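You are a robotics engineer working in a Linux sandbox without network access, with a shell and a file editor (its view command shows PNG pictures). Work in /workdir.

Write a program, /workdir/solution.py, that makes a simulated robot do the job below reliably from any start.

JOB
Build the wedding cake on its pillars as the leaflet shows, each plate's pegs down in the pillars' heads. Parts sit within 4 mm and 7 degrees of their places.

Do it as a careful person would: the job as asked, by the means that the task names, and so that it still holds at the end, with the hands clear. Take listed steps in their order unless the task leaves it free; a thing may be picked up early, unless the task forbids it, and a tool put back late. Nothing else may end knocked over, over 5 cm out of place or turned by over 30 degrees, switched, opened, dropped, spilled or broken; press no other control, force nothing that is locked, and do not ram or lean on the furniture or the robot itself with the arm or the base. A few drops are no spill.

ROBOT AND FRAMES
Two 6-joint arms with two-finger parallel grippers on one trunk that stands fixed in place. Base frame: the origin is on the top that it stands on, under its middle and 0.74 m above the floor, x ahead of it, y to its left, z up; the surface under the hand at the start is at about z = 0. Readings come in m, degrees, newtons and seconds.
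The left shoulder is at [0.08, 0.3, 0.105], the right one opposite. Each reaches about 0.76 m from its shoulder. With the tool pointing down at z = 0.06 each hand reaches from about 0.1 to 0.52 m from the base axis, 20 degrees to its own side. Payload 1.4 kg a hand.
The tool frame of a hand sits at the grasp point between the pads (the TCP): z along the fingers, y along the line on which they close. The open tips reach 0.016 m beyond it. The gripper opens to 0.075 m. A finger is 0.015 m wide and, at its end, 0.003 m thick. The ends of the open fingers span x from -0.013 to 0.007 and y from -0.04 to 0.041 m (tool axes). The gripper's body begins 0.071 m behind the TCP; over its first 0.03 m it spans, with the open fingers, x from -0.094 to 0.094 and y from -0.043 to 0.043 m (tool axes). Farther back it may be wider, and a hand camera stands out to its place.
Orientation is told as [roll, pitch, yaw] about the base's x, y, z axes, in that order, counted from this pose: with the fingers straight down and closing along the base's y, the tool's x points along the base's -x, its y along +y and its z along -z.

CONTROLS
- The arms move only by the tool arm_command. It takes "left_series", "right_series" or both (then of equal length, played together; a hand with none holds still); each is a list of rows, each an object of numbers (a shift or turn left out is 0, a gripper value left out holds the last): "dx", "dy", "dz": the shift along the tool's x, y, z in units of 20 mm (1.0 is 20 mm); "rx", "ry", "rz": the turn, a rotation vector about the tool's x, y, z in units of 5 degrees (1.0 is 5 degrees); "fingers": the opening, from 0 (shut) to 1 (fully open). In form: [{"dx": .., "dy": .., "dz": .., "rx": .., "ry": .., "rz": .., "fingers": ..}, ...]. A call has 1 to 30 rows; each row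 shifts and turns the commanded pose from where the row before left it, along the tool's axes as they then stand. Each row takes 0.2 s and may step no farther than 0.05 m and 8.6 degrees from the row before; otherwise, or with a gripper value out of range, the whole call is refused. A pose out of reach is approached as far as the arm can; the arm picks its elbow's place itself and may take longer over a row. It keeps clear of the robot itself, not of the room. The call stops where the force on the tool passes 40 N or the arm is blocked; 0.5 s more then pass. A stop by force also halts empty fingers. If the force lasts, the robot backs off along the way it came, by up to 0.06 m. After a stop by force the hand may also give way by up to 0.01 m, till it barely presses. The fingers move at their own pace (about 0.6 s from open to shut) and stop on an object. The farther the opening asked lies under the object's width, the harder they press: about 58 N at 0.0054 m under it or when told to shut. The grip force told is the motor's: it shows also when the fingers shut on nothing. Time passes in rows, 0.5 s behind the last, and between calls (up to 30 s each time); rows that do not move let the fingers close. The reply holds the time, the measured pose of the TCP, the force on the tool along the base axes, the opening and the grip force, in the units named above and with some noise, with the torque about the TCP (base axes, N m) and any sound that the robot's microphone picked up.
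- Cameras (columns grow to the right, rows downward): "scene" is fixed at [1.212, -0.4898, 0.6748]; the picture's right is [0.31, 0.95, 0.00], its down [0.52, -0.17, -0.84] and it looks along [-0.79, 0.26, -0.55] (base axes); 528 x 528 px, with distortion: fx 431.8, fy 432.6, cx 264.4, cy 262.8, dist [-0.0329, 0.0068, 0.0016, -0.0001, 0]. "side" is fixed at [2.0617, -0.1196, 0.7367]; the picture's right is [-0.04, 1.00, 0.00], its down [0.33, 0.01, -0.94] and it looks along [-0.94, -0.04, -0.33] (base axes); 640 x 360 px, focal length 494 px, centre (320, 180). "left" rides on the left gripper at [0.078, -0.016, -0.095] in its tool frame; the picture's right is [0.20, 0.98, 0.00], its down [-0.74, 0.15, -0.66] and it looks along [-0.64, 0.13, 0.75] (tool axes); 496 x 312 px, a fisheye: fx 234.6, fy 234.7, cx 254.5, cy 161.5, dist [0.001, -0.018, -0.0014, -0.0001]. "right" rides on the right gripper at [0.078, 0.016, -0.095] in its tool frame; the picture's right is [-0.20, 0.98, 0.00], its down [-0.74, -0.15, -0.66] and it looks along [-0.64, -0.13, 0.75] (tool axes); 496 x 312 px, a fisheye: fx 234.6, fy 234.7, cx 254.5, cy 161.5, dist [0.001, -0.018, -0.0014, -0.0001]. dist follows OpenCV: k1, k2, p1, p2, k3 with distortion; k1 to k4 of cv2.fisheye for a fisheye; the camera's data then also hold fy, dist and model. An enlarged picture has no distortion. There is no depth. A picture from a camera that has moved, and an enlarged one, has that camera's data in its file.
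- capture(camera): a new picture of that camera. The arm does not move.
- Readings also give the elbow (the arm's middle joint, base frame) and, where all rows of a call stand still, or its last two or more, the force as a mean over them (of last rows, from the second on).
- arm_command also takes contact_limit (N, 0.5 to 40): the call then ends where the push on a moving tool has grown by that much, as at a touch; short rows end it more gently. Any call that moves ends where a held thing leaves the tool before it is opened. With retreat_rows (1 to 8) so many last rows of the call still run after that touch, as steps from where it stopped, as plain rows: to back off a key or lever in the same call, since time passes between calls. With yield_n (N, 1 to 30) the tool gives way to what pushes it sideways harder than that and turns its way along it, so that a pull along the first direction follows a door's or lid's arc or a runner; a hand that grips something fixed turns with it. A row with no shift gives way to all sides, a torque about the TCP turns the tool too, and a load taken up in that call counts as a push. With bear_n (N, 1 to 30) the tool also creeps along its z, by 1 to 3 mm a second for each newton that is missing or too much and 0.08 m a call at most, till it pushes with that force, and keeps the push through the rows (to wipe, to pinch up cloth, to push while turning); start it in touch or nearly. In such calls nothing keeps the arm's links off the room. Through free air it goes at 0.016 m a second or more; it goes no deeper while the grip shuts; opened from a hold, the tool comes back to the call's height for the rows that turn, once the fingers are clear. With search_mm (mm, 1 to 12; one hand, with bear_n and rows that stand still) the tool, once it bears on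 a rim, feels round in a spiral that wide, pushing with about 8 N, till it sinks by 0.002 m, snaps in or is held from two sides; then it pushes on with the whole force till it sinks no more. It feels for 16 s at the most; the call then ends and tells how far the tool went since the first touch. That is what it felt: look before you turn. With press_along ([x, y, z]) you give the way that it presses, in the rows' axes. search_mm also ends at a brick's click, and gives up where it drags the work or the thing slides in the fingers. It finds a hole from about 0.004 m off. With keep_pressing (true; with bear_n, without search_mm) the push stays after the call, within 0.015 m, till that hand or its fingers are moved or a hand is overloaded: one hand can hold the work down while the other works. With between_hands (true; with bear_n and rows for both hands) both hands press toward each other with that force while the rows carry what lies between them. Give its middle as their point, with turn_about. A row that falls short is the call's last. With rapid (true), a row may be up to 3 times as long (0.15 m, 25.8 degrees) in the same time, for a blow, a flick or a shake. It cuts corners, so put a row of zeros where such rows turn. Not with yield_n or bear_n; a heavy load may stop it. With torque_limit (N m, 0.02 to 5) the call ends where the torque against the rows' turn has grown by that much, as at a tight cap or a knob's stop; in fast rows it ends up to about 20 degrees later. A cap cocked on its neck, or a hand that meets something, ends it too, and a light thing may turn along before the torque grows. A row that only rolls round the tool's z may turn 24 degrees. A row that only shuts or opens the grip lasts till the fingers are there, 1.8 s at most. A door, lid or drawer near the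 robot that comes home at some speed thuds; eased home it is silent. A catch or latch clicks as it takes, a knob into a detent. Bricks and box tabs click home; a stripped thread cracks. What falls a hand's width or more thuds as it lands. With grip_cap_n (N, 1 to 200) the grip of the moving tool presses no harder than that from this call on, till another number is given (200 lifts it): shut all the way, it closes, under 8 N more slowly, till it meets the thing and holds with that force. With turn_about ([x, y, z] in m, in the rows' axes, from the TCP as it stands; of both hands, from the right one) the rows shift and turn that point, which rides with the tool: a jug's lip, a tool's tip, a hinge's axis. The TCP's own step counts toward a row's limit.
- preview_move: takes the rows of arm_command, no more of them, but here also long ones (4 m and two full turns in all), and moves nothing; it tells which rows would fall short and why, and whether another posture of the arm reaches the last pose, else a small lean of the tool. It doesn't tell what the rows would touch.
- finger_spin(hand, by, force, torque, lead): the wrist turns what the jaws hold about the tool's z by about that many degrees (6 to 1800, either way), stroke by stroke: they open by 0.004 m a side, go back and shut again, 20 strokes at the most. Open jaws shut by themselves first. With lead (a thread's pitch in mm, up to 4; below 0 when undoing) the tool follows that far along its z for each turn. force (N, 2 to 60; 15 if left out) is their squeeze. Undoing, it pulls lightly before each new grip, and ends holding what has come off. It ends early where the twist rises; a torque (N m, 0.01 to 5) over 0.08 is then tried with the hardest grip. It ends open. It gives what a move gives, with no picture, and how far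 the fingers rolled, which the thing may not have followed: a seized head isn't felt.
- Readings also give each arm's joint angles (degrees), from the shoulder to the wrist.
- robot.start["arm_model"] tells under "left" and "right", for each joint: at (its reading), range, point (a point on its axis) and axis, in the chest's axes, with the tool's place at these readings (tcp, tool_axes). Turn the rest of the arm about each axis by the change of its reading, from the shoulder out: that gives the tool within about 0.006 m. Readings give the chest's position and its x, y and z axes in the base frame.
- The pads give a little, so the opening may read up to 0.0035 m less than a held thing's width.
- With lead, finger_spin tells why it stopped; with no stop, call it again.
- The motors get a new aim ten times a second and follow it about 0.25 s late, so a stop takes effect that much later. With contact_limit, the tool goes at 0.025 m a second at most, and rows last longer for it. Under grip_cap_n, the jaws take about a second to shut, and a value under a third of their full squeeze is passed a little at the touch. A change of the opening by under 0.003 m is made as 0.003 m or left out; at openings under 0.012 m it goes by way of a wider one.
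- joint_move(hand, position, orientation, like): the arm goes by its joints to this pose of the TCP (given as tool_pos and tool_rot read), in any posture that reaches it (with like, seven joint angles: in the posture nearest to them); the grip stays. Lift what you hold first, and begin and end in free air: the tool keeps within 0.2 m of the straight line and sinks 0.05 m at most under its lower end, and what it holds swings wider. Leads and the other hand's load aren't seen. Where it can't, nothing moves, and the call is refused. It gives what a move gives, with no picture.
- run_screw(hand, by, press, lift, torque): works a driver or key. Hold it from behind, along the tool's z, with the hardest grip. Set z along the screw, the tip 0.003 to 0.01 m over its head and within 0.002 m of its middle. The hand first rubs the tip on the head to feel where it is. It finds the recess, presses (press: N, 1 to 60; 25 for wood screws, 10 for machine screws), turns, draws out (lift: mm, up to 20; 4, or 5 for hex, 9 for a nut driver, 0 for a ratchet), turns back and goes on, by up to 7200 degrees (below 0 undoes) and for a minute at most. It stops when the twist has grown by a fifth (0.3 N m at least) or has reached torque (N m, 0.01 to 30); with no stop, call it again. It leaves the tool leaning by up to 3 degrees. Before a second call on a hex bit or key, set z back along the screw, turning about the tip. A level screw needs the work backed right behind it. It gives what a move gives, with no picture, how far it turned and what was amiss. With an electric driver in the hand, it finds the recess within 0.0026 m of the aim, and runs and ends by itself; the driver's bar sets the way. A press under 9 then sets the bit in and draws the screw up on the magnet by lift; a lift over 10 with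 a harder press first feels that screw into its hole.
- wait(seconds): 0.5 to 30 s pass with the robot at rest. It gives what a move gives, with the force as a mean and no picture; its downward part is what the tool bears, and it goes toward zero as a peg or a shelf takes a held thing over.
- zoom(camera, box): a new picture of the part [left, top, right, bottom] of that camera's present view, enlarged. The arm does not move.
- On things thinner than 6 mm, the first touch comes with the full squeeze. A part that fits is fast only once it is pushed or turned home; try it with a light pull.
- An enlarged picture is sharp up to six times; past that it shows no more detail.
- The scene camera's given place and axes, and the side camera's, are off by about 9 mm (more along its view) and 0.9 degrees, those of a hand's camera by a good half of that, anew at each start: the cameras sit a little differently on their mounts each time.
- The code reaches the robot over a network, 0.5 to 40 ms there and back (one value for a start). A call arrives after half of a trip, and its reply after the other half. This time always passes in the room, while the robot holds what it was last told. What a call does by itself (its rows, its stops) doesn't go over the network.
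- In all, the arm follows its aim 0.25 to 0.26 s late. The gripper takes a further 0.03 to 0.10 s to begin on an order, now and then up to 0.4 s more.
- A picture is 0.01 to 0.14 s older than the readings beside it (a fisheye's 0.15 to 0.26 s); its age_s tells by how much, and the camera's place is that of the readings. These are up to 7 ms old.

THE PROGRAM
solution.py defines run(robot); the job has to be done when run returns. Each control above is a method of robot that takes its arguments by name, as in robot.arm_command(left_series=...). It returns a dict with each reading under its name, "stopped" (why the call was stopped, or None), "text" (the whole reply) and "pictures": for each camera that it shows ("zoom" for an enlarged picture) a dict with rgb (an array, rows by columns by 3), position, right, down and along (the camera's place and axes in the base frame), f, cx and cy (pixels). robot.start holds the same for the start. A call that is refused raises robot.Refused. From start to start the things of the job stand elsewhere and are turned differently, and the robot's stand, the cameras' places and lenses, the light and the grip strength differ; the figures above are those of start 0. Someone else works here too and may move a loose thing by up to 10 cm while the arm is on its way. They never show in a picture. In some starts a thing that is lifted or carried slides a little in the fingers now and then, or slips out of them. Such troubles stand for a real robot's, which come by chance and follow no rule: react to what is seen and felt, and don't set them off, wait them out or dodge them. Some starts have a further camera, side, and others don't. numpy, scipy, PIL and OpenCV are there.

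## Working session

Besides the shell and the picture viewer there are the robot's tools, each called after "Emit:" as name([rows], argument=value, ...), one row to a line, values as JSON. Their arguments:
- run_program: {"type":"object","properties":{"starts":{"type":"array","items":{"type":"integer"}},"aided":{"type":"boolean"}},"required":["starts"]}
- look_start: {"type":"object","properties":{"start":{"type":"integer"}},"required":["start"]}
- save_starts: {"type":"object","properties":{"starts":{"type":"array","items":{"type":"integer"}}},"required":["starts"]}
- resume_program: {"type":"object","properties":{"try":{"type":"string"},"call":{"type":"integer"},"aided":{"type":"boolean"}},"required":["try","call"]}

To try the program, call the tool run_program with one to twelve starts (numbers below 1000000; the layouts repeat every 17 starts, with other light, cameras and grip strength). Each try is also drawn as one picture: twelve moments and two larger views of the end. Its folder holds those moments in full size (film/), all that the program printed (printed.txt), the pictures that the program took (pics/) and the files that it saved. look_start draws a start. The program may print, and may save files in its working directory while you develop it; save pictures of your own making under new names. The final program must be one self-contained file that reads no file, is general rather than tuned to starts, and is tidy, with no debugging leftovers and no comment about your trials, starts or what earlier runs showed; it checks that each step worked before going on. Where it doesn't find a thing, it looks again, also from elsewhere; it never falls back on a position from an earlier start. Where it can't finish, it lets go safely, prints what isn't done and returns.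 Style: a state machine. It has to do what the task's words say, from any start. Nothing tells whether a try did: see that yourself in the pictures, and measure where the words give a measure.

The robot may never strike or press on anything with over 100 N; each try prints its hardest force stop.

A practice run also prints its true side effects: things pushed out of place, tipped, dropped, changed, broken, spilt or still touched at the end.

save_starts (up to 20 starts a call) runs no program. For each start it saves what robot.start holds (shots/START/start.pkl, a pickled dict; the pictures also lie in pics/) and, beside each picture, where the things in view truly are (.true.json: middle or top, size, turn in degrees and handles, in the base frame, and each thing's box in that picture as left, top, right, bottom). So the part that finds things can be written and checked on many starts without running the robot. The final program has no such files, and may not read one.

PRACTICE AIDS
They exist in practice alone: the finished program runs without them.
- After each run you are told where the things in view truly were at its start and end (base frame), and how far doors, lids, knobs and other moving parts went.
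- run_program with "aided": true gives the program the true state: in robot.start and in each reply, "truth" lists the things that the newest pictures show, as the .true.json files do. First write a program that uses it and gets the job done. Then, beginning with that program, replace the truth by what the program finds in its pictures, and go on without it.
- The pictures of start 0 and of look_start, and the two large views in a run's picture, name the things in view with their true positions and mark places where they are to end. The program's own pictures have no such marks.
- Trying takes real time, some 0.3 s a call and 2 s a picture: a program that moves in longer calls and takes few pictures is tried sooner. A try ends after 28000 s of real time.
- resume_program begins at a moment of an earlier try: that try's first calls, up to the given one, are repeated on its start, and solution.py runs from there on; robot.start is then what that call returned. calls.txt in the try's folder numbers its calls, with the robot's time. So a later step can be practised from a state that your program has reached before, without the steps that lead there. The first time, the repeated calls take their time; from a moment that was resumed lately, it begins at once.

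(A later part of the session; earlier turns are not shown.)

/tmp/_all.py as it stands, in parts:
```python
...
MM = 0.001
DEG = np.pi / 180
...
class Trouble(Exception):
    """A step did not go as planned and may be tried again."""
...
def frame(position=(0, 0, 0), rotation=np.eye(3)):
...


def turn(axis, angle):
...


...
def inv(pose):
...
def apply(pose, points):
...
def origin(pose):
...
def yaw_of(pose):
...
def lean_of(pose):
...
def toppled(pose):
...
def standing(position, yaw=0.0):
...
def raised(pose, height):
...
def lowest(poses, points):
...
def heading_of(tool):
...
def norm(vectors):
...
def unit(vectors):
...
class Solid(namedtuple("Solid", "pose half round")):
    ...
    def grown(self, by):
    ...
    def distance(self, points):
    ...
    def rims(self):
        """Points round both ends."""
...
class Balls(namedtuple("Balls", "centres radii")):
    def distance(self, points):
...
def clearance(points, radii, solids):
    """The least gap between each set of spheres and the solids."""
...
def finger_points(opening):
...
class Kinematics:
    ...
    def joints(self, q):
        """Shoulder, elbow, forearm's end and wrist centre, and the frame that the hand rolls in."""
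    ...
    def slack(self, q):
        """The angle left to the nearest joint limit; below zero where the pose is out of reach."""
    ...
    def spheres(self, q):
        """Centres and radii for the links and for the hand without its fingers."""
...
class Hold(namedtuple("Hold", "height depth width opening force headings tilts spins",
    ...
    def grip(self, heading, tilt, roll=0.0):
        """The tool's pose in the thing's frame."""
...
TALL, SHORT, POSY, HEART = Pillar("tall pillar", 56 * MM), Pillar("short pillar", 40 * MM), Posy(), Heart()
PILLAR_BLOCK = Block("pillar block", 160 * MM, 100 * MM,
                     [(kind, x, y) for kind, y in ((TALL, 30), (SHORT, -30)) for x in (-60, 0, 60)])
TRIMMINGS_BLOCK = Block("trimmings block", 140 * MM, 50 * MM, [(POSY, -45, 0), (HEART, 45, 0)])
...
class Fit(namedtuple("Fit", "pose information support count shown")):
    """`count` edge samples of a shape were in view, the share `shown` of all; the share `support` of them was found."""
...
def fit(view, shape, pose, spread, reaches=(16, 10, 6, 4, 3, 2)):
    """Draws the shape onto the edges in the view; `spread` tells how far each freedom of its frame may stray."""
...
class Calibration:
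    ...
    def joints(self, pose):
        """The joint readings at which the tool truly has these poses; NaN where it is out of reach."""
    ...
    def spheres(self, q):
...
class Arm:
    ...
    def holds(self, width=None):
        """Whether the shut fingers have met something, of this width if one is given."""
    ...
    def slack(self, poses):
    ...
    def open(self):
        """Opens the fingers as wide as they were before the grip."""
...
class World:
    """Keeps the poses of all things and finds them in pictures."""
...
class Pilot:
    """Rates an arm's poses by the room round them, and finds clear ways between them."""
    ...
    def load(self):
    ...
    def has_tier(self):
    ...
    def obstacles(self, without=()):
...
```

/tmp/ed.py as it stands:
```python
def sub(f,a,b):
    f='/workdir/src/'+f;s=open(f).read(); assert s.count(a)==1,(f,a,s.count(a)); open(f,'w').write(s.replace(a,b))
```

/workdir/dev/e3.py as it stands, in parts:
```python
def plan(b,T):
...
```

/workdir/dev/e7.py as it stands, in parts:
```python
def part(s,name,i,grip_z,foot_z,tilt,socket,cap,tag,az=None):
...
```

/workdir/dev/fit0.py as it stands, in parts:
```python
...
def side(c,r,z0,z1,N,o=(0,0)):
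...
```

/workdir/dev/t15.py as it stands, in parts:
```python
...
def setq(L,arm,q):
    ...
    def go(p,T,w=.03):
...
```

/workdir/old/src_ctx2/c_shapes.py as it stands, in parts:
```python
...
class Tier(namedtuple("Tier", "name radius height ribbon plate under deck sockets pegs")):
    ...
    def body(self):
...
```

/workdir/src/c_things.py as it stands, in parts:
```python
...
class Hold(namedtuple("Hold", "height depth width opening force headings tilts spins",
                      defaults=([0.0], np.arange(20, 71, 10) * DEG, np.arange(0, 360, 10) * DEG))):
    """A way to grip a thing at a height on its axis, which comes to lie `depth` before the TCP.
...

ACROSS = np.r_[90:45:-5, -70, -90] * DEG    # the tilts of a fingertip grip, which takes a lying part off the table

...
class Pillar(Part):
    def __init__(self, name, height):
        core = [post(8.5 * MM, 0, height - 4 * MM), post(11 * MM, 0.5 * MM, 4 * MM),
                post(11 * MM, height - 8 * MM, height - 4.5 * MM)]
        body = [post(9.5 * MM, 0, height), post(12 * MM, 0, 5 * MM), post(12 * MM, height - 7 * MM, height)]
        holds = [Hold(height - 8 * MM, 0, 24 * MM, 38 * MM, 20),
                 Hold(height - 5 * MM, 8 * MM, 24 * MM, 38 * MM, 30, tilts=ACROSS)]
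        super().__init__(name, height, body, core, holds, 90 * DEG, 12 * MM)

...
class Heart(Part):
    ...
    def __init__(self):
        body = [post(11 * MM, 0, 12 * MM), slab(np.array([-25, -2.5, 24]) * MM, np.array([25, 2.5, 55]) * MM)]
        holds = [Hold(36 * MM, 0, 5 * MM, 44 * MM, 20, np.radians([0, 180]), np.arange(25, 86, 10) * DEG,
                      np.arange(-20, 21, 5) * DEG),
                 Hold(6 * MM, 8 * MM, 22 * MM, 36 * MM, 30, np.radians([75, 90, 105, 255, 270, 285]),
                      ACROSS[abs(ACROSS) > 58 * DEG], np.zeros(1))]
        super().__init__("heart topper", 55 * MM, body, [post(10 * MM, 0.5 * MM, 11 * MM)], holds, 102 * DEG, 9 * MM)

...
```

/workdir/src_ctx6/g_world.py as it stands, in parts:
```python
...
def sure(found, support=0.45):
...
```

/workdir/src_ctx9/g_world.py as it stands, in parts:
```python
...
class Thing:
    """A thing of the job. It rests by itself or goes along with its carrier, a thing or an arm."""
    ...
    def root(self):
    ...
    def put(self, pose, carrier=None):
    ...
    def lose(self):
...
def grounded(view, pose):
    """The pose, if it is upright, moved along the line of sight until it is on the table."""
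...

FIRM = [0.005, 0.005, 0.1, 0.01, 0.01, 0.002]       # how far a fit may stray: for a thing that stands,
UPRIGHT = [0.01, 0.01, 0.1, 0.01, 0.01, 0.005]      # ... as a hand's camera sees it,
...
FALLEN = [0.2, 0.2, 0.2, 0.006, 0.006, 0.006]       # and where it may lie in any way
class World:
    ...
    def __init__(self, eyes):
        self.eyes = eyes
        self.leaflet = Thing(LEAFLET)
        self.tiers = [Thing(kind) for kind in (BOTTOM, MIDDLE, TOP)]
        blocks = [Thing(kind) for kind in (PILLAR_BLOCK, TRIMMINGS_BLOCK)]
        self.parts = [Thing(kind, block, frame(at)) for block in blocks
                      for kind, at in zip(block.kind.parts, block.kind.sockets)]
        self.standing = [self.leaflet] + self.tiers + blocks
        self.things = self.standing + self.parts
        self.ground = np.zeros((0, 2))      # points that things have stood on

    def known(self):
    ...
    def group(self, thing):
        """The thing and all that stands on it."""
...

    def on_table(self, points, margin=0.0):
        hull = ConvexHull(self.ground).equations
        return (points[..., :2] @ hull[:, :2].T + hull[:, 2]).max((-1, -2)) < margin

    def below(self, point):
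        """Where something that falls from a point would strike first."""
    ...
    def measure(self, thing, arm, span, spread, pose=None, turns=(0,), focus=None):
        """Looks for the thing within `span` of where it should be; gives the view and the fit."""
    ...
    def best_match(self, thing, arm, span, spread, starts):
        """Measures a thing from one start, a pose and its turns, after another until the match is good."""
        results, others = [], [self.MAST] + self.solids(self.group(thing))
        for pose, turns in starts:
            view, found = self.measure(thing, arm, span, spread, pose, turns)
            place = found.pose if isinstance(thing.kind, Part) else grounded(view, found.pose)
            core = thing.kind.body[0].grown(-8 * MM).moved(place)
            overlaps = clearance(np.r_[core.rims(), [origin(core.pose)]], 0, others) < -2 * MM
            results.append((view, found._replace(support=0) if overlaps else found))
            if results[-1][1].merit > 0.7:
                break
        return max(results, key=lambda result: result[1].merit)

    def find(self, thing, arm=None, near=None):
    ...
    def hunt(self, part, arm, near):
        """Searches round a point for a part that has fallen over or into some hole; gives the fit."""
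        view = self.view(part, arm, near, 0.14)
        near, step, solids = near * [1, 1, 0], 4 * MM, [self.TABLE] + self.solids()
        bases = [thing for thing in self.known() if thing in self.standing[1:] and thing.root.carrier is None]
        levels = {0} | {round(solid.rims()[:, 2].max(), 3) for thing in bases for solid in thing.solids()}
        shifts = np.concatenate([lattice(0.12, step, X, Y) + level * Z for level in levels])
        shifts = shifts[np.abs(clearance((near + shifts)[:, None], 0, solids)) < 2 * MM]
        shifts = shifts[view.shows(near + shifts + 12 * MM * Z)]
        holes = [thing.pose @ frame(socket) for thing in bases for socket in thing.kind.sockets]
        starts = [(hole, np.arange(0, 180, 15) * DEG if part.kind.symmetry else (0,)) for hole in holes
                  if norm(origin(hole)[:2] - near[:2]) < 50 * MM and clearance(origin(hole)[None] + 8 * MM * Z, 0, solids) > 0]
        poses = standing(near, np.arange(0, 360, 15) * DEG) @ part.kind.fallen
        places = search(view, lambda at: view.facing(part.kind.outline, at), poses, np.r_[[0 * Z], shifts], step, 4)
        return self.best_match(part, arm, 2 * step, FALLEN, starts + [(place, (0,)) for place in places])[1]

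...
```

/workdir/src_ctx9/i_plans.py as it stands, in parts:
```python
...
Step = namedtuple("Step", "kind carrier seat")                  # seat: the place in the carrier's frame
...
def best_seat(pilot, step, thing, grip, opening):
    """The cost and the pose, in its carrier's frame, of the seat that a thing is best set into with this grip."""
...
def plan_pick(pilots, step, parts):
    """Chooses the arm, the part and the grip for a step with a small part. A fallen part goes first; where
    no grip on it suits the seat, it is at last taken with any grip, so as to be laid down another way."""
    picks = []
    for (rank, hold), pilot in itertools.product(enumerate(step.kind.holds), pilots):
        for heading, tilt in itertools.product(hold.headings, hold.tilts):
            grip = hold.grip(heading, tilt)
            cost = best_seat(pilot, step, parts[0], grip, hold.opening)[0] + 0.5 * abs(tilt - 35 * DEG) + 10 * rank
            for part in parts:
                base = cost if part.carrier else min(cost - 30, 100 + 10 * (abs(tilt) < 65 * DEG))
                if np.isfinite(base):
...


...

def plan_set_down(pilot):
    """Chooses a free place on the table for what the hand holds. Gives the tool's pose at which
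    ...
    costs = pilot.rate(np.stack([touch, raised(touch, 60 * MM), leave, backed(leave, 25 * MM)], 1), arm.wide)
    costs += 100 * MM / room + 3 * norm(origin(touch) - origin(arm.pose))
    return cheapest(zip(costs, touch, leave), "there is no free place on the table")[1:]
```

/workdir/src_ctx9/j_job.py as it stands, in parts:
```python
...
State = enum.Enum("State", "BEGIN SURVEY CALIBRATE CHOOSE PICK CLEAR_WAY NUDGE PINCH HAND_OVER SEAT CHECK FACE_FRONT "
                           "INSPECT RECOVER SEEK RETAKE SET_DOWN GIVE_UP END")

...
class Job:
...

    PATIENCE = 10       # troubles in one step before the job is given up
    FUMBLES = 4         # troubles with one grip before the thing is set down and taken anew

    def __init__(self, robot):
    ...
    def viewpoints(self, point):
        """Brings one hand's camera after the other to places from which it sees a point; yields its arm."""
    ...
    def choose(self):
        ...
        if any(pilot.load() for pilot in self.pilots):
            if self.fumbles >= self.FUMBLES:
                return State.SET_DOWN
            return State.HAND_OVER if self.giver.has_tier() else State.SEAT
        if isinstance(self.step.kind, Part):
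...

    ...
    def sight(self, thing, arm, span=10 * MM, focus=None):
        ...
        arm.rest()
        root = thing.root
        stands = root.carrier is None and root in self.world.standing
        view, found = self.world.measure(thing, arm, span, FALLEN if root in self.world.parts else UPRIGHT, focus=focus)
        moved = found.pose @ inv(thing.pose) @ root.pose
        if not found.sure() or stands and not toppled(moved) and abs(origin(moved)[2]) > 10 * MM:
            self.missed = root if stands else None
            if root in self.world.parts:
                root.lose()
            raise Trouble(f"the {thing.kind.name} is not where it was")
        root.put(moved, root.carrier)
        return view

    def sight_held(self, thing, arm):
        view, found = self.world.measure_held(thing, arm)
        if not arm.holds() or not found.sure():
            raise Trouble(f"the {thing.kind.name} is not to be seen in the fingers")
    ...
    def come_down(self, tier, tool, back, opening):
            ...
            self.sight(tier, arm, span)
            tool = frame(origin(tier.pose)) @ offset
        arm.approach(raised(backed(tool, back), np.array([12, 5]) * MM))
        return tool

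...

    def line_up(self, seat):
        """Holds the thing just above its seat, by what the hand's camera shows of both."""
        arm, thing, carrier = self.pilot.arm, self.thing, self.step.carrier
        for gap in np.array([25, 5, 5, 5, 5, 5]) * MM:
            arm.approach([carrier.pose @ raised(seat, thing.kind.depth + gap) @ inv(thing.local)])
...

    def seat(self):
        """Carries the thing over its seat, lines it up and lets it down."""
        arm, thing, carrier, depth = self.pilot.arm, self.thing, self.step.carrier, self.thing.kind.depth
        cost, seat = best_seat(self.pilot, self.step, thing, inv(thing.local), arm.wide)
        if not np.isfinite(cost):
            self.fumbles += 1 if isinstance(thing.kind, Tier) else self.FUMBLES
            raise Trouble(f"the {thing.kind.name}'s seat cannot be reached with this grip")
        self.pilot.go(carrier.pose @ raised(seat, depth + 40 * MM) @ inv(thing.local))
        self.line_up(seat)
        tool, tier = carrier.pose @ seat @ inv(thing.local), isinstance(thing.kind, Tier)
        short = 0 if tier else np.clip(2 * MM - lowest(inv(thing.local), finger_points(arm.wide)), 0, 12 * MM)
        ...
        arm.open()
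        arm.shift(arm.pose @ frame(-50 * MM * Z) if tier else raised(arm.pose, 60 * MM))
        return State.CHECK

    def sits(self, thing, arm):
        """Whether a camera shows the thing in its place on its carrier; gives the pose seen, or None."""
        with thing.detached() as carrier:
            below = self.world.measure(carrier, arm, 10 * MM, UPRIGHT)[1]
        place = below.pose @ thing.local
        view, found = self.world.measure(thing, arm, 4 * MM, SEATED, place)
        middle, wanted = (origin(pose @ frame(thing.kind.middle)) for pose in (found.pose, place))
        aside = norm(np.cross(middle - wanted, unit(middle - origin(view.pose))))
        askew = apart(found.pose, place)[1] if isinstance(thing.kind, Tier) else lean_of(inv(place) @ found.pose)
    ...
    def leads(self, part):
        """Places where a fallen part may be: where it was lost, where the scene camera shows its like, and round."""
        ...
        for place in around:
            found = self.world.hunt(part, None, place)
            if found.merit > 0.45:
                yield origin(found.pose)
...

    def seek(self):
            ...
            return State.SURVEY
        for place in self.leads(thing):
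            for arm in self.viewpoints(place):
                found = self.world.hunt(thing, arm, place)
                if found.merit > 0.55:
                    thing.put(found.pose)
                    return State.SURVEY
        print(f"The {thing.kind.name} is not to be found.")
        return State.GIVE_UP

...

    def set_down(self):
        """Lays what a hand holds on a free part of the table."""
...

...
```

```bash
cd /workdir; python3 - <<'E'
exec(open('/tmp/ed.py').read())
sub('g_world.py','''        blocks = [Thing(kind) for kind in (PILLAR_BLOCK, TRIMMINGS_BLOCK)]
        self.parts = [Thing(kind, block, frame(at)) for block in blocks
                      for kind, at in zip(block.kind.parts, block.kind.sockets)]
        self.standing = [self.leaflet] + self.tiers + blocks
''','''        self.blocks = [Thing(kind) for kind in (PILLAR_BLOCK, TRIMMINGS_BLOCK)]
        self.parts = [Thing(kind, block, frame(at)) for block in self.blocks
                      for kind, at in zip(block.kind.parts, block.kind.sockets)]
        self.standing = [self.leaflet] + self.tiers + self.blocks
''')
sub('g_world.py','''    def on_table(self, points, margin=0.0):''','''    def bases(self):
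        """The tiers and blocks that a small part may come to lie on."""
        return [thing for thing in self.known() if thing in self.tiers + self.blocks and thing.root.carrier is None]

    def free_holes(self, part):
        solids = self.solids([part])
        return [(base, socket) for base in self.bases() for socket in base.kind.sockets
                if clearance(apply(base.pose, socket[None] + 8 * MM * Z), 0, solids) > 0]

    def settle(self, part, pose, view):
        """Puts a loose part into the hole that it is seen in, or else clear of what it lies on."""
        for base, socket in self.free_holes(part):
            hole = base.pose @ frame(socket)
            if not toppled(pose) and norm(origin(pose) - origin(hole)) < 5 * MM:
                return part.put(hole @ turn(Z, yaw_of(inv(hole) @ pose)), base)
        nearer = frame(np.outer(np.arange(10) * MM, unit(origin(view.pose) - origin(pose)))) @ pose
        points = apply(nearer, np.concatenate([solid.rims() for solid in part.kind.core]))
        return part.put(nearer[(clearance(points, 0, [self.TABLE] + self.solids([part])) > 0.5 * MM).argmax()])

    def on_table(self, points, margin=0.0):''')
sub('g_world.py','''or into some hole; gives the fit."""''','''or into some hole; gives the view and the fit."""''')
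sub('g_world.py','''        bases = [thing for thing in self.known() if thing in self.standing[1:] and thing.root.carrier is None]
        levels = {0} | {round(solid.rims()[:, 2].max(), 3) for thing in bases for solid in thing.solids()}
''','''        levels = {0} | {round(solid.rims()[:, 2].max(), 3) for base in self.bases() for solid in base.solids()}
''')
sub('g_world.py','''        holes = [thing.pose @ frame(socket) for thing in bases for socket in thing.kind.sockets]
        starts = [(hole, np.arange(0, 180, 15) * DEG if part.kind.symmetry else (0,)) for hole in holes
                  if norm(origin(hole)[:2] - near[:2]) < 50 * MM and clearance(origin(hole)[None] + 8 * MM * Z, 0, solids) > 0]
''','''        holes = [base.pose @ frame(socket) for base, socket in self.free_holes(part)]
        starts = [(hole, np.arange(0, 180, 15) * DEG if part.kind.symmetry else (0,)) for hole in holes
                  if norm(origin(hole)[:2] - near[:2]) < 50 * MM]
''')
sub('g_world.py','''for place in places])[1]''','''for place in places])''')

sub('i_plans.py','''                base = cost if part.carrier else min''','''                base = cost if part.carrier in pilot.world.blocks else min''')
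sub('i_plans.py','''def plan_set_down(pilot):''','''def plan_stow(pilot, part):
    """Gives the cost, the step and the seat for putting a held part into a free hole of a block."""
    world, plans = pilot.world, [(np.inf, None, None)]
    for step in [Step(part.kind, base, socket) for base, socket in world.free_holes(part) if base in world.blocks]:
        cost, seat = best_seat(pilot, step, part, inv(part.local), pilot.arm.wide)
        plans.append((cost, step, seat))
    return min(plans, key=lambda plan: plan[0])


def plan_set_down(pilot):''')

sub('j_job.py','RETAKE SET_DOWN','RETAKE STOW SET_DOWN')
sub('j_job.py','''before the thing is set down and taken anew''','''before the thing is put down and taken anew''')
sub('j_job.py','''            if self.fumbles >= self.FUMBLES:
                return State.SET_DOWN
''','''            if self.fumbles >= self.FUMBLES:
                return State.STOW if self.fumbles == self.FUMBLES and self.thing in self.world.parts else State.SET_DOWN
''')
sub('j_job.py','''        root = thing.root
        stands = root.carrier is None and root in self.world.standing
        view, found = self.world.measure(thing, arm, span, FALLEN if root in self.world.parts else UPRIGHT, focus=focus)
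        moved = found.pose @ inv(thing.pose) @ root.pose
        if not found.sure() or stands and not toppled(moved) and abs(origin(moved)[2]) > 10 * MM:
            self.missed = root if stands else None
            if root in self.world.parts:
                root.lose()
            raise Trouble(f"the {thing.kind.name} is not where it was")
        root.put(moved, root.carrier)
        return view
''','''        root = thing.root
        stands, loose = root.carrier is None and root in self.world.standing, root in self.world.parts
        view, found = self.world.measure(thing, arm, span, FALLEN if loose else UPRIGHT, focus=focus)
        moved = found.pose @ inv(thing.pose) @ root.pose
        if not found.sure() or stands and not toppled(moved) and not -16 * MM < origin(moved)[2] < 10 * MM:
            self.missed = root if stands else None
            if loose:
                root.lose()
            raise Trouble(f"the {thing.kind.name} is not where it was")
        if loose:
            self.world.settle(root, moved, view)
        else:
            root.put(moved, root.carrier)
        return view
''')
sub('j_job.py','''            tool = frame(origin(tier.pose)) @ offset
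''','''            tool = frame(np.maximum(origin(tier.pose), [-np.inf, -np.inf, -4 * MM])) @ offset
''')
sub('j_job.py','''    def line_up(self, seat):
        """Holds the thing just above its seat, by what the hand's camera shows of both."""
        arm, thing, carrier = self.pilot.arm, self.thing, self.step.carrier
''','''    def line_up(self, carrier, seat):
        """Holds the thing just above its seat, by what the hand's camera shows of both."""
        arm, thing = self.pilot.arm, self.thing
''')
sub('j_job.py','''    def seat(self):
        """Carries the thing over its seat, lines it up and lets it down."""
        arm, thing, carrier, depth = self.pilot.arm, self.thing, self.step.carrier, self.thing.kind.depth
        cost, seat = best_seat(self.pilot, self.step, thing, inv(thing.local), arm.wide)
        if not np.isfinite(cost):
            self.fumbles += 1 if isinstance(thing.kind, Tier) else self.FUMBLES
            raise Trouble(f"the {thing.kind.name}'s seat cannot be reached with this grip")
        self.pilot.go(carrier.pose @ raised(seat, depth + 40 * MM) @ inv(thing.local))
        self.line_up(seat)
''','''    def insert(self, carrier, seat):
        """Carries the held thing over a seat, lines it up, lets it down and lets go."""
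        arm, thing, depth = self.pilot.arm, self.thing, self.thing.kind.depth
        self.pilot.go(carrier.pose @ raised(seat, depth + 40 * MM) @ inv(thing.local))
        self.line_up(carrier, seat)
''')
sub('j_job.py','''if tier else raised(arm.pose, 60 * MM))
        return State.CHECK
''','''if tier else raised(arm.pose, 60 * MM))

    def seat(self):
        """Sets the held thing in its place on the cake."""
        cost, seat = best_seat(self.pilot, self.step, self.thing, inv(self.thing.local), self.pilot.arm.wide)
        if not np.isfinite(cost):
            self.fumbles = self.fumbles + 1 if self.pilot.has_tier() else self.FUMBLES - 1
            raise Trouble(f"the {self.thing.kind.name}'s seat cannot be reached with this grip")
        self.insert(self.step.carrier, seat)
        return State.CHECK
''')
sub('j_job.py','''            found = self.world.hunt(part, None, place)
''','''            found = self.world.hunt(part, None, place)[1]
''')
sub('j_job.py','''        for place in self.leads(thing):
            for arm in self.viewpoints(place):
                found = self.world.hunt(thing, arm, place)
                if found.merit > 0.55:
                    thing.put(found.pose)
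                    return State.SURVEY
''','''        for place in self.leads(thing):
            view, found = best_of(self.world.hunt(thing, arm, place) for arm in self.viewpoints(place))
            if found.merit > 0.55:
                self.world.settle(thing, found.pose, view)
                return State.SURVEY
''')
sub('j_job.py','''    def set_down(self):''','''    def stow(self):
        """Puts a small part back into a block, from which it can be taken with a better grip."""
        cost, step, seat = plan_stow(self.pilot, self.thing)
        if not np.isfinite(cost):
            return State.SET_DOWN
        self.insert(step.carrier, seat)
        return State.SURVEY

    def set_down(self):''')
sub('g_world.py','''        results, others = [], [self.MAST] + self.solids(self.group(thing))
        for pose, turns in starts:
            view, found = self.measure(thing, arm, span, spread, pose, turns)
            place = found.pose if isinstance(thing.kind, Part) else grounded(view, found.pose)
            core = thing.kind.body[0].grown(-8 * MM).moved(place)
            overlaps = clearance(np.r_[core.rims(), [origin(core.pose)]], 0, others) < -2 * MM
            results.append((view, found._replace(support=0) if overlaps else found))
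            if results[-1][1].merit > 0.7:
                break
        return max(results, key=lambda result: result[1].merit)
''','''        others = [self.MAST] + self.solids(self.group(thing))

        def match(pose, turns):
            view, found = self.measure(thing, arm, span, spread, pose, turns)
            place = found.pose if isinstance(thing.kind, Part) else grounded(view, found.pose)
            core = thing.kind.body[0].grown(-8 * MM).moved(place)
            overlaps = clearance(np.r_[core.rims(), [origin(core.pose)]], 0, others) < -2 * MM
            return view, found._replace(support=0) if overlaps else found

        return best_of(itertools.starmap(match, starts))
''')
sub('g_world.py','''FIRM = [0.005''','''def best_of(matches):
    """Goes through pairs of a view and a fit until a fit is good; gives the best pair."""
    best = None, Fit(None, None, 0, 0, 0)
    for view, found in matches:
        if best[0] is None or found.merit > best[1].merit:
            best = view, found
        if found.merit > 0.72:
            break
    return best


FIRM = [0.005''')
E
sed -i 's/    log(.    hunt merit.,round(F.merit,2),fmt(F.pose));return F/    log("    hunt merit",round(F[1].merit,2),fmt(F[1].pose));return F/' dev/trace.py; grep -n "hunt merit" dev/trace.py
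cat > dev/t37.py <<'E'
from t15 import *
# graspability of fallen parts
def trial(n,k,seed):
    J=world(n);W=J.world;rng=np.random.default_rng(seed+100*n+k)
    for st in J.steps[:k]:
        th=[x for x in W.things if x.kind is st.kind and x not in J.done][0];th.carrier,th.local=st.carrier,frame(st.seat);J.done.append(th)
    st=J.step;part=[x for x in W.parts if x.kind is st.kind and x not in J.done][0];a=origin(part.pose);b=origin(st.carrier.pose@frame(st.seat))
    part.lose()
    while 1:
        p=(a+rng.uniform(0,1)*(b-a)+rng.normal(0,.05,3))*[1,1,0]
        if not W.on_table(p[None],.05): continue
        p=W.below(p+.4*Z);sol=[W.TABLE]+W.solids()
        lv=max([0]+[s.rims()[:,2].max() for s in W.solids() if s.distance(p[None])[0]<.011])
        if lv>.04 and rng.random()<.7: continue
        P=standing(p*[1,1,0]+lv*Z,rng.uniform(0,7))@part.kind.fallen@turn(Z,0 if st.kind is HEART else rng.uniform(0,7))
        pts=apply(P,np.concatenate([s.rims() for s in part.kind.core+part.kind.feet[:0]]+[[[0,0,-.022]]]))
        if clearance(pts,0,W.solids()+[W.MAST,J.arms[0].kinematics.turret])>0 and (lv==0 or all(clearance(np.array([[x,y,lv-.001]]),0,W.solids())<0 for x,y,_ in apply(P,np.array([[0,0,0],[0,0,part.kind.height-.01]])))): break
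    class V: pose=frame(p+[0,0,.2])
    W.settle(part,P,V)
    try: pk=plan_pick(J.pilots,st,[part]);r=f'{pk.pilot.arm.side[0]} cost {pk.cost:.0f} hold{[h is pk.hold for h in st.kind.holds].index(True)}'
    except Trouble as e: r='FAIL'
    print(n,st.kind.name,p[:2].round(2),'lv',round(lv,3),'yaw',np.degrees(np.arctan2(P[1,2],P[0,2])).round(),'gap',round(clearance(pts,0,W.solids([part]))*1e3),r,flush=True)
for k in map(int,sys.argv[1:]):
    for n in range(17): trial(n,k,0)
E
cd dev; (python3 t37.py 0 9 > /tmp/a.txt &) ; python3 t37.py 2 6 > /tmp/b.txt; sleep 20; cat /tmp/a.txt /tmp/b.txt
```

```text
82:    log("    hunt merit",round(F[1].merit,2),fmt(F[1].pose));return F
0 rose posy [ 0.3 -0.1] lv 0.072 yaw -84.0 gap 4 r cost -26 hold0
1 rose posy [ 0.34 -0.09] lv 0.072 yaw 149.0 gap 3 r cost -26 hold0
2 rose posy [ 0.23 -0.18] lv 0 yaw -44.0 gap 8 r cost -9 hold1
3 rose posy [ 0.2  -0.07] lv 0 yaw 30.0 gap 25 r cost -13 hold1
4 rose posy [ 0.21 -0.18] lv 0 yaw 58.0 gap 36 r cost -25 hold0
5 rose posy [ 0.24 -0.18] lv 0 yaw 98.0 gap 1 r cost -16 hold0
6 rose posy [ 0.19 -0.16] lv 0 yaw -150.0 gap 21 l cost -17 hold0
7 rose posy [ 0.29 -0.06] lv 0 yaw 51.0 gap 14 r cost -24 hold0
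8 rose posy [ 0.22 -0.13] lv 0 yaw -121.0 gap 0 FAIL
9 rose posy [ 0.28 -0.22] lv 0 yaw 129.0 gap 5 r cost -12 hold1
10 rose posy [ 0.27 -0.04] lv 0 yaw 122.0 gap 19 r cost -12 hold1
11 rose posy [ 0.26 -0.02] lv 0 yaw -5.0 gap 15 l cost -22 hold0
12 rose posy [ 0.2  -0.07] lv 0 yaw -17.0 gap 3 l cost -7 hold1
13 rose posy [ 0.1  -0.08] lv 0 yaw -8.0 gap 33 r cost -27 hold0
14 rose posy [0.26 0.  ] lv 0 yaw -50.0 gap 12 l cost -18 hold0
15 rose posy [0.34 0.01] lv 0 yaw 13.0 gap 25 l cost -26 hold0
16 rose posy [ 0.24 -0.16] lv 0 yaw -80.0 gap 28 r cost -27 hold0
0 heart topper [0.14 0.08] lv 0 yaw -135.0 gap 15 l cost 117 hold1
1 heart topper [ 0.15 -0.02] lv 0.031 yaw -49.0 gap 0 r cost -11 hold1
2 heart topper [ 0.22 -0.12] lv 0 yaw -40.0 gap 43 FAIL
3 heart topper [ 0.22 -0.02] lv 0 yaw 9.0 gap 4 r cost -16 hold1
4 heart topper [ 0.17 -0.08] lv 0.031 yaw -13.0 gap 0 r cost -11 hold1
5 heart topper [ 0.28 -0.1 ] lv 0 yaw -64.0 gap 21 FAIL
6 heart topper [ 0.29 -0.04] lv 0 yaw -122.0 gap 21 r cost 102 hold1
7 heart topper [ 0.22 -0.02] lv 0 yaw -89.0 gap 21 r cost -3 hold1
8 heart topper [ 0.13 -0.23] lv 0 yaw 128.0 gap 51 FAIL
9 heart topper [ 0.27 -0.05] lv 0 yaw 73.0 gap 23 r cost -15 hold1
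10 heart topper [0.33 0.02] lv 0 yaw -29.0 gap 0 FAIL
11 heart topper [ 0.28 -0.04] lv 0 yaw -58.0 gap 19 FAIL
12 heart topper [ 0.26 -0.03] lv 0 yaw -28.0 gap 13 FAIL
13 heart topper [0.12 0.11] lv 0 yaw -139.0 gap 31 FAIL
0 tall pillar [ 0.2 -0. ] lv 0 yaw -74.0 gap 10 r cost 114 hold1
1 tall pillar [0.35 0.05] lv 0 yaw 29.0 gap 15 l cost -14 hold1
2 tall pillar [ 0.28 -0.06] lv 0 yaw 30.0 gap 5 FAIL
3 tall pillar [ 0.27 -0.03] lv 0 yaw 93.0 gap 2 l cost 103 hold1
4 tall pillar [ 0.23 -0.11] lv 0 yaw -103.0 gap 3 r cost -10 hold1
5 tall pillar [ 0.3  -0.06] lv 0 yaw -135.0 gap 18 r cost -11 hold1
6 tall pillar [ 0.27 -0.05] lv 0 yaw -87.0 gap 1 FAIL
7 tall pillar [0.21 0.1 ] lv 0.031 yaw 130.0 gap 1 FAIL
8 tall pillar [ 0.41 -0.26] lv 0.072 yaw 40.0 gap 1 FAIL
9 tall pillar [ 0.39 -0.06] lv 0.072 yaw -145.0 gap 1 FAIL
10 tall pillar [0.15 0.06] lv 0 yaw -36.0 gap 11 FAIL
11 tall pillar [0.29 0.16] lv 0 yaw 123.0 gap 8 FAIL
12 tall pillar [ 0.38 -0.13] lv 0.072 yaw 53.0 gap 1 FAIL
13 tall pillar [ 0.46 -0.11] lv 0.072 yaw 89.0 gap 1 FAIL
14 tall pillar [ 0.44 -0.12] lv 0.072 yaw 149.0 gap 1 FAIL
15 tall pillar [ 0.4  -0.01] lv 0 yaw 155.0 gap 50 r cost -10 hold1
16 tall pillar [ 0.28 -0.09] lv 0.01 yaw 77.0 gap 1 FAIL
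0 short pillar [0.36 0.07] lv 0 yaw -109.0 gap 5 FAIL
1 short pillar [0.34 0.04] lv 0 yaw -62.0 gap 4 FAIL
2 short pillar [ 0.36 -0.02] lv 0 yaw 24.0 gap 5 l cost 1 hold1
3 short pillar [0.23 0.09] lv 0.031 yaw -61.0 gap 1 l cost -12 hold1
4 short pillar [0.23 0.04] lv 0.031 yaw -54.0 gap 1 l cost -12 hold1
5 short pillar [0.29 0.03] lv 0.031 yaw 131.0 gap 1 l cost 105 hold1
6 short pillar [0.21 0.16] lv 0.031 yaw -115.0 gap 1 l cost -9 hold1
7 short pillar [0.25 0.13] lv 0.031 yaw -69.0 gap 1 l cost -10 hold1
8 short pillar [ 0.28 -0.02] lv 0 yaw -37.0 gap 26 FAIL
9 short pillar [0.32 0.03] lv 0 yaw 50.0 gap 2 FAIL
10 short pillar [ 0.24 -0.02] lv 0 yaw -104.0 gap 1 r cost 111 hold1
11 short pillar [ 0.41 -0.11] lv 0.184 yaw -106.0 gap 1 FAIL
12 short pillar [0.28 0.09] lv 0.031 yaw -77.0 gap 1 FAIL
13 short pillar [0.39 0.07] lv 0 yaw 177.0 gap 6 l cost 103 hold1
14 short pillar [0.14 0.12] lv 0 yaw -104.0 gap 7 r cost 104 hold1
15 short pillar [0.26 0.07] lv 0.031 yaw -143.0 gap 1 l cost -11 hold1
16 short pillar [0.31 0.08] lv 0.031 yaw -106.0 gap 1 r cost -1 hold1
```

```bash
cd /workdir/dev; python3 - <<'E'
s=open('t37.py').read()
s=s.replace("""    except Trouble as e: r='FAIL'
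""","""    except Trouble as e:
        r='FAIL'
        hold=st.kind.holds[1];G=np.concatenate([turn(Z,hold.spins)@hold.grip(h,t) for h in hold.headings for t in hold.tilts]);T=part.pose@G
        for pl in J.pilots:
            ok=lowest(T,finger_points(hold.opening))>1*MM;a=ok.sum()
            q=pl.arm.calibration.joints(T);ok&=pl.arm.kinematics.slack(q)>3*DEG;b=ok.sum();q=np.nan_to_num(q)
            q2=pl.arm.calibration.joints(raised(T,.07));ok&=pl.arm.kinematics.slack(q2)>3*DEG;b2=ok.sum()
            f=clearance(apply(T,finger_points(hold.opening)),0,pl.obstacles([part]));body=clearance(*pl.arm.calibration.spheres(q),[World.TABLE]+pl.obstacles([part]))
            r+=f' | {pl.arm.side[0]} low{a} reach{b}/{b2} fing{(ok&(f>.0015)).sum()}({np.max(f[ok],initial=-1)*1e3:.0f}) body{(ok&(body>.003)).sum()}'
""").replace("r,flush=True)","r,flush=True) if 'FAIL' in r else 0")
open('t37.py','w').write(s)
E
(python3 t37.py 9 > /tmp/a.txt &) ; python3 t37.py 2 6 > /tmp/b.txt; sleep 10; cat /tmp/a.txt /tmp/b.txt; python3 -c "
from t15 import *
J=world(0);print(np.degrees(J.arms[0].kinematics.limits).round())"
```

```text
2 heart topper [ 0.22 -0.12] lv 0 yaw -40.0 gap 43 FAIL | r low8 reach8/8 fing2(28) body1 | l low8 reach0/0 fing0(-1000) body0
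5 heart topper [ 0.28 -0.1 ] lv 0 yaw -64.0 gap 21 FAIL | r low8 reach8/8 fing2(18) body0 | l low8 reach0/0 fing0(-1000) body0
8 heart topper [ 0.13 -0.23] lv 0 yaw 128.0 gap 51 FAIL | r low8 reach7/7 fing0(-2) body0 | l low8 reach1/1 fing0(-7) body0
10 heart topper [0.33 0.02] lv 0 yaw -29.0 gap 0 FAIL | r low8 reach8/3 fing0(-2) body1 | l low8 reach1/0 fing0(-1000) body0
11 heart topper [ 0.28 -0.04] lv 0 yaw -58.0 gap 19 FAIL | r low8 reach8/8 fing2(20) body0 | l low8 reach0/0 fing0(-1000) body0
12 heart topper [ 0.26 -0.03] lv 0 yaw -28.0 gap 13 FAIL | r low8 reach8/8 fing1(8) body0 | l low8 reach2/0 fing0(-1000) body0
13 heart topper [0.12 0.11] lv 0 yaw -139.0 gap 31 FAIL | r low8 reach2/2 fing2(16) body0 | l low8 reach7/7 fing7(14) body0
14 heart topper [ 0.27 -0.04] lv 0 yaw -116.0 gap 3 FAIL | r low8 reach2/2 fing0(-7) body2 | l low8 reach3/0 fing0(-1000) body0
2 tall pillar [ 0.28 -0.06] lv 0 yaw 30.0 gap 5 FAIL | r low9 reach6/4 fing0(-5) body4 | l low9 reach9/6 fing0(-4) body6
6 tall pillar [ 0.27 -0.05] lv 0 yaw -87.0 gap 1 FAIL | r low10 reach6/6 fing0(-4) body2 | l low10 reach1/0 fing0(-1000) body0
7 tall pillar [0.21 0.1 ] lv 0.031 yaw 130.0 gap 1 FAIL | r low189 reach65/54 fing0(-1) body2 | l low189 reach49/22 fing0(-5) body18
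8 tall pillar [ 0.41 -0.26] lv 0.072 yaw 40.0 gap 1 FAIL | r low321 reach29/16 fing0(-2) body6 | l low321 reach83/78 fing0(-10) body5
9 tall pillar [ 0.39 -0.06] lv 0.072 yaw -145.0 gap 1 FAIL | r low321 reach26/18 fing0(1) body10 | l low321 reach98/89 fing0(-1) body78
10 tall pillar [0.15 0.06] lv 0 yaw -36.0 gap 11 FAIL | r low8 reach8/8 fing0(-2) body4 | l low8 reach6/6 fing0(-2) body3
11 tall pillar [0.29 0.16] lv 0 yaw 123.0 gap 8 FAIL | r low9 reach0/0 fing0(-1000) body0 | l low9 reach2/2 fing0(-2) body2
12 tall pillar [ 0.38 -0.13] lv 0.072 yaw 53.0 gap 1 FAIL | r low319 reach20/8 fing0(-6) body6 | l low319 reach98/87 fing0(-3) body59
13 tall pillar [ 0.46 -0.11] lv 0.072 yaw 89.0 gap 1 FAIL | r low321 reach68/56 fing0(-2) body20 | l low321 reach50/48 fing0(-7) body12
14 tall pillar [ 0.44 -0.12] lv 0.072 yaw 149.0 gap 1 FAIL | r low321 reach107/95 fing0(-4) body37 | l low321 reach20/17 fing0(-9) body9
16 tall pillar [ 0.28 -0.09] lv 0.01 yaw 77.0 gap 1 FAIL | r low81 reach32/19 fing0(-4) body18 | l low81 reach12/10 fing0(-3) body10
0 short pillar [0.36 0.07] lv 0 yaw -109.0 gap 5 FAIL | r low9 reach2/0 fing0(-1000) body0 | l low9 reach9/7 fing0(-7) body2
1 short pillar [0.34 0.04] lv 0 yaw -62.0 gap 4 FAIL | r low10 reach10/10 fing2(21) body0 | l low10 reach3/1 fing0(-7) body0
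8 short pillar [ 0.28 -0.02] lv 0 yaw -37.0 gap 26 FAIL | r low11 reach11/11 fing2(13) body0 | l low11 reach2/1 fing0(1) body0
9 short pillar [0.32 0.03] lv 0 yaw 50.0 gap 2 FAIL | r low9 reach2/0 fing0(-1000) body0 | l low9 reach9/9 fing0(-8) body8
11 short pillar [ 0.41 -0.11] lv 0.184 yaw -106.0 gap 1 FAIL | r low396 reach63/59 fing0(-5) body55 | l low396 reach36/30 fing0(-11) body29
12 short pillar [0.28 0.09] lv 0.031 yaw -77.0 gap 1 FAIL | r low179 reach37/35 fing2(2) body9 | l low179 reach53/30 fing2(4) body19
[[ -50.  173.]
 [ -55.  118.]
 [  21.  175.]
 [ -88.   88.]
 [   2.  178.]
 [-118.  118.]]
```

```bash
cd /workdir; python3 - <<'E'
exec(open('/tmp/ed.py').read())
sub('c_things.py','''ACROSS = np.r_[90:45:-5, -70, -90] * DEG    # the tilts''','''ACROSS = np.r_[50:90:5, 90:136:15, -135:-44:15] * DEG   # the tilts''')
sub('c_things.py','''                 Hold(height - 5 * MM, 8 * MM, 24 * MM, 38 * MM, 30, tilts=ACROSS)]''','''                 Hold(height - 5 * MM, 9 * MM, 24 * MM, 35 * MM, 30, tilts=ACROSS),
                 Hold(15 * MM, 9 * MM, 18 * MM, 29 * MM, 30, tilts=ACROSS)]''')
sub('c_things.py','''Hold(6 * MM, 8 * MM, 22 * MM, 36 * MM, 30''','''Hold(6 * MM, 9 * MM, 22 * MM, 33 * MM, 30''')
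E
cd dev; sed -i "s/r,flush=True) if 'FAIL' in r else 0/r,flush=True) if 'FAIL' in r or 'cost 1' in r else 0/" t37.py; (time python3 t37.py 9 2 > /tmp/a.txt &) ; python3 t37.py 6 0 > /tmp/b.txt; sleep 30; cat /tmp/a.txt /tmp/b.txt
```

```text
2 heart topper [ 0.22 -0.12] lv 0 yaw -40.0 gap 43 r cost 102 hold1
5 heart topper [ 0.28 -0.1 ] lv 0 yaw -64.0 gap 21 l cost 103 hold1
8 heart topper [ 0.13 -0.23] lv 0 yaw 128.0 gap 51 FAIL | r low15 reach12/12 fing0(-1) body0 | l low15 reach2/2 fing0(-6) body0
10 heart topper [0.33 0.02] lv 0 yaw -29.0 gap 0 l cost 105 hold1
11 heart topper [ 0.28 -0.04] lv 0 yaw -58.0 gap 19 l cost 102 hold1
12 heart topper [ 0.26 -0.03] lv 0 yaw -28.0 gap 13 l cost 104 hold1
13 heart topper [0.12 0.11] lv 0 yaw -139.0 gap 31 l cost 102 hold1
14 heart topper [ 0.27 -0.04] lv 0 yaw -116.0 gap 3 FAIL | r low15 reach5/4 fing0(-4) body3 | l low15 reach9/6 fing0(-2) body1
2 tall pillar [ 0.28 -0.06] lv 0 yaw 30.0 gap 5 r cost 107 hold2
3 tall pillar [ 0.27 -0.03] lv 0 yaw 93.0 gap 2 r cost 102 hold2
6 tall pillar [ 0.27 -0.05] lv 0 yaw -87.0 gap 1 l cost 102 hold2
7 tall pillar [0.21 0.1 ] lv 0.031 yaw 130.0 gap 1 r cost 111 hold2
8 tall pillar [ 0.41 -0.26] lv 0.072 yaw 40.0 gap 1 r cost 109 hold2
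10 tall pillar [0.15 0.06] lv 0 yaw -36.0 gap 11 r cost 104 hold2
11 tall pillar [0.29 0.16] lv 0 yaw 123.0 gap 8 l cost 107 hold1
12 tall pillar [ 0.38 -0.13] lv 0.072 yaw 53.0 gap 1 r cost 106 hold1
13 tall pillar [ 0.46 -0.11] lv 0.072 yaw 89.0 gap 1 r cost 106 hold1
1 short pillar [0.34 0.04] lv 0 yaw -62.0 gap 4 l cost 102 hold2
5 short pillar [0.29 0.03] lv 0.031 yaw 131.0 gap 1 r cost 10 hold2
9 short pillar [0.32 0.03] lv 0 yaw 50.0 gap 2 FAIL | r low23 reach5/3 fing0(-8) body3 | l low23 reach23/23 fing0(-7) body20
8 rose posy [ 0.22 -0.13] lv 0 yaw -121.0 gap 0 FAIL | r low85 reach20/15 fing0(0) body14 | l low85 reach42/32 fing0(-2) body20
```

```bash
cd /workdir; python3 - <<'E'
exec(open('/tmp/ed.py').read())
sub('i_plans.py','''    costs += 100 * MM / room + 3 * norm(origin(touch) - origin(arm.pose))
''','''    costs += 100 * MM / room + 3 * norm(origin(touch) - origin(arm.pose))
    if not tier:        # with its head away from the arm, a part can be taken with a grip that suits its seat
        costs -= 3 * (heading_of(touch @ pilot.load()[0].local) * unit(origin(touch) - arm.kinematics.foot)).sum(-1)
''')
s=open('dev/t37.py').read()
s=s.replace("""    except Trouble as e:
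        r='FAIL'
""","""    except Trouble as e: pk=None
    if pk and pk.cost>90:
        p=pk.pilot;T=part.pose@turn(Z,pk.spin)@pk.grip;setq(J.eyes.link,p.arm,p.arm.calibration.joints(raised(T,.07)));part.carrier,part.local=p.arm,inv(pk.grip);p.arm.wide=pk.hold.opening
        r+=f' tilt {180-np.degrees(lean_of(pk.grip)):.0f} stow {plan_stow(p,part)[0]:.0f}'
        try:
            touch,_=plan_set_down(p);Q=touch@part.local;h=heading_of(Q);m=origin(Q@frame(part.kind.middle))*[1,1,0];setq(J.eyes.link,p.arm,Pilot.PARKED)
            part.lose();W.settle(part,standing(m,np.arctan2(h[1],h[0])+np.pi/2)@part.kind.fallen,V);r+=f' down {m[:2].round(2)} {hd(part.pose)}'
            pk=plan_pick(J.pilots,st,[part]);r+=f' then {pk.pilot.arm.side[0]} {pk.cost:.0f}'
        except Trouble as e: r+=' THEN '+str(e)
    if not pk:
        r='FAIL'
""")
open('dev/t37.py','w').write(s)
E
cd dev;  (time python3 t37.py 9  > /tmp/a.txt &) ; python3 t37.py 2 6 > /tmp/b.txt; cat /tmp/a.txt /tmp/b.txt | cut -c1-140
```

```text
Traceback (most recent call last):
  File "/workdir/dev/t37.py", line 41, in <module>
    for n in range(17): trial(n,k,0)
                        ~~~~~^^^^^^^
  File "/workdir/dev/t37.py", line 39, in trial
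    print(n,st.kind.name,p[:2].round(2),'lv',round(lv,3),'yaw',np.degrees(np.arctan2(P[1,2],P[0,2])).round(),'gap',round(clearance(pts,0,W.solids([part]))*1e3),r,flush=True) if 'FAIL' in r or 'cost 1' in r else 0
                         ~^^^^
TypeError: 'Pilot' object is not subscriptable
```

```bash
cd /workdir/dev; sed -i 's/p\[:2\].round(2)/origin(P)[:2].round(2)/' t37.py; (python3 t37.py 9  > /tmp/a.txt &) ; python3 t37.py 2 6 > /tmp/b.txt; cat /tmp/a.txt /tmp/b.txt | cut -c1-140
```

```text
2 heart topper [ 0.21 -0.11] lv 0 yaw -40.0 gap 43 r cost 102 hold1 tilt 120 stow inf down [ 0.19 -0.04] 140.0 then r -16
5 heart topper [ 0.27 -0.08] lv 0 yaw -64.0 gap 21 l cost 103 hold1 tilt 135 stow inf down [ 0.23 -0.06] -60.0 then l 102
8 heart topper [ 0.14 -0.24] lv 0 yaw 128.0 gap 51 FAIL | r low15 reach12/12 fing0(-1) body0 | l low15 reach2/2 fing0(-6) body0
10 heart topper [0.31 0.03] lv 0 yaw -29.0 gap 0 l cost 105 hold1 tilt 105 stow inf down [0.39 0.03] -40.0 then l 102
11 heart topper [ 0.27 -0.03] lv 0 yaw -58.0 gap 19 l cost 102 hold1 tilt 120 stow inf down [ 0.24 -0.03] -60.0 then r -4
12 heart topper [ 0.24 -0.02] lv 0 yaw -28.0 gap 13 l cost 104 hold1 tilt 135 stow inf down [0.36 0.04] 20.0 then r 102
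13 heart topper [0.13 0.12] lv 0 yaw -139.0 gap 31 l cost 102 hold1 tilt 105 stow inf down [ 0.2  -0.12] -80.0 then r -16
14 heart topper [ 0.27 -0.02] lv 0 yaw -116.0 gap 3 FAIL | r low15 reach5/4 fing0(-4) body3 | l low15 reach9/6 fing0(-2) body1
2 tall pillar [ 0.26 -0.07] lv 0 yaw 30.0 gap 5 r cost 107 hold2 tilt 85 stow inf down [ 0.23 -0.05] 60.0 then l -15
3 tall pillar [ 0.27 -0.05] lv 0 yaw 93.0 gap 2 r cost 102 hold2 tilt 90 stow inf down [ 0.2  -0.08] 60.0 then r -15
6 tall pillar [ 0.27 -0.04] lv 0 yaw -87.0 gap 1 l cost 102 hold2 tilt 105 stow inf down [ 0.2  -0.02] -60.0 then r -11
7 tall pillar [0.22 0.09] lv 0.031 yaw 130.0 gap 1 r cost 111 hold2 tilt 105 stow inf down [ 0.2  -0.26] -60.0 then r -15
8 tall pillar [ 0.4  -0.27] lv 0.072 yaw 40.0 gap 1 r cost 109 hold2 tilt 105 stow inf down [ 0.29 -0.38] -20.0 then r -9
10 tall pillar [0.14 0.07] lv 0 yaw -36.0 gap 11 r cost 104 hold2 tilt 90 stow inf down [ 0.2  -0.26] -60.0 then r -16
11 tall pillar [0.3  0.15] lv 0 yaw 123.0 gap 8 l cost 107 hold1 tilt 75 stow inf down [ 0.29 -0.03] -140.0 then r -16
12 tall pillar [ 0.37 -0.14] lv 0.072 yaw 53.0 gap 1 r cost 106 hold1 tilt 105 stow inf down [ 0.26 -0.32] -0.0 then r -15
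13 tall pillar [ 0.46 -0.13] lv 0.072 yaw 89.0 gap 1 r cost 106 hold1 tilt 120 stow inf down [ 0.23 -0.32] 80.0 then r -14
14 tall pillar [ 0.45 -0.12] lv 0.072 yaw 149.0 gap 1 r cost 110 hold2 tilt 75 stow inf down [ 0.23 -0.26] -60.0 then r -16
16 tall pillar [ 0.28 -0.1 ] lv 0.01 yaw 77.0 gap 1 FAIL | r low162 reach65/49 fing0(-1) body38 | l low162 reach36/30 fing0(-0) body16
1 short pillar [0.33 0.05] lv 0 yaw -62.0 gap 4 l cost 102 hold2 tilt 105 stow inf down [0.38 0.04] -40.0 then r 0
5 short pillar [0.3  0.03] lv 0.031 yaw 131.0 gap 1 r cost 10 hold2
9 short pillar [0.31 0.02] lv 0 yaw 50.0 gap 2 FAIL | r low23 reach5/3 fing0(-8) body3 | l low23 reach23/23 fing0(-7) body20
```

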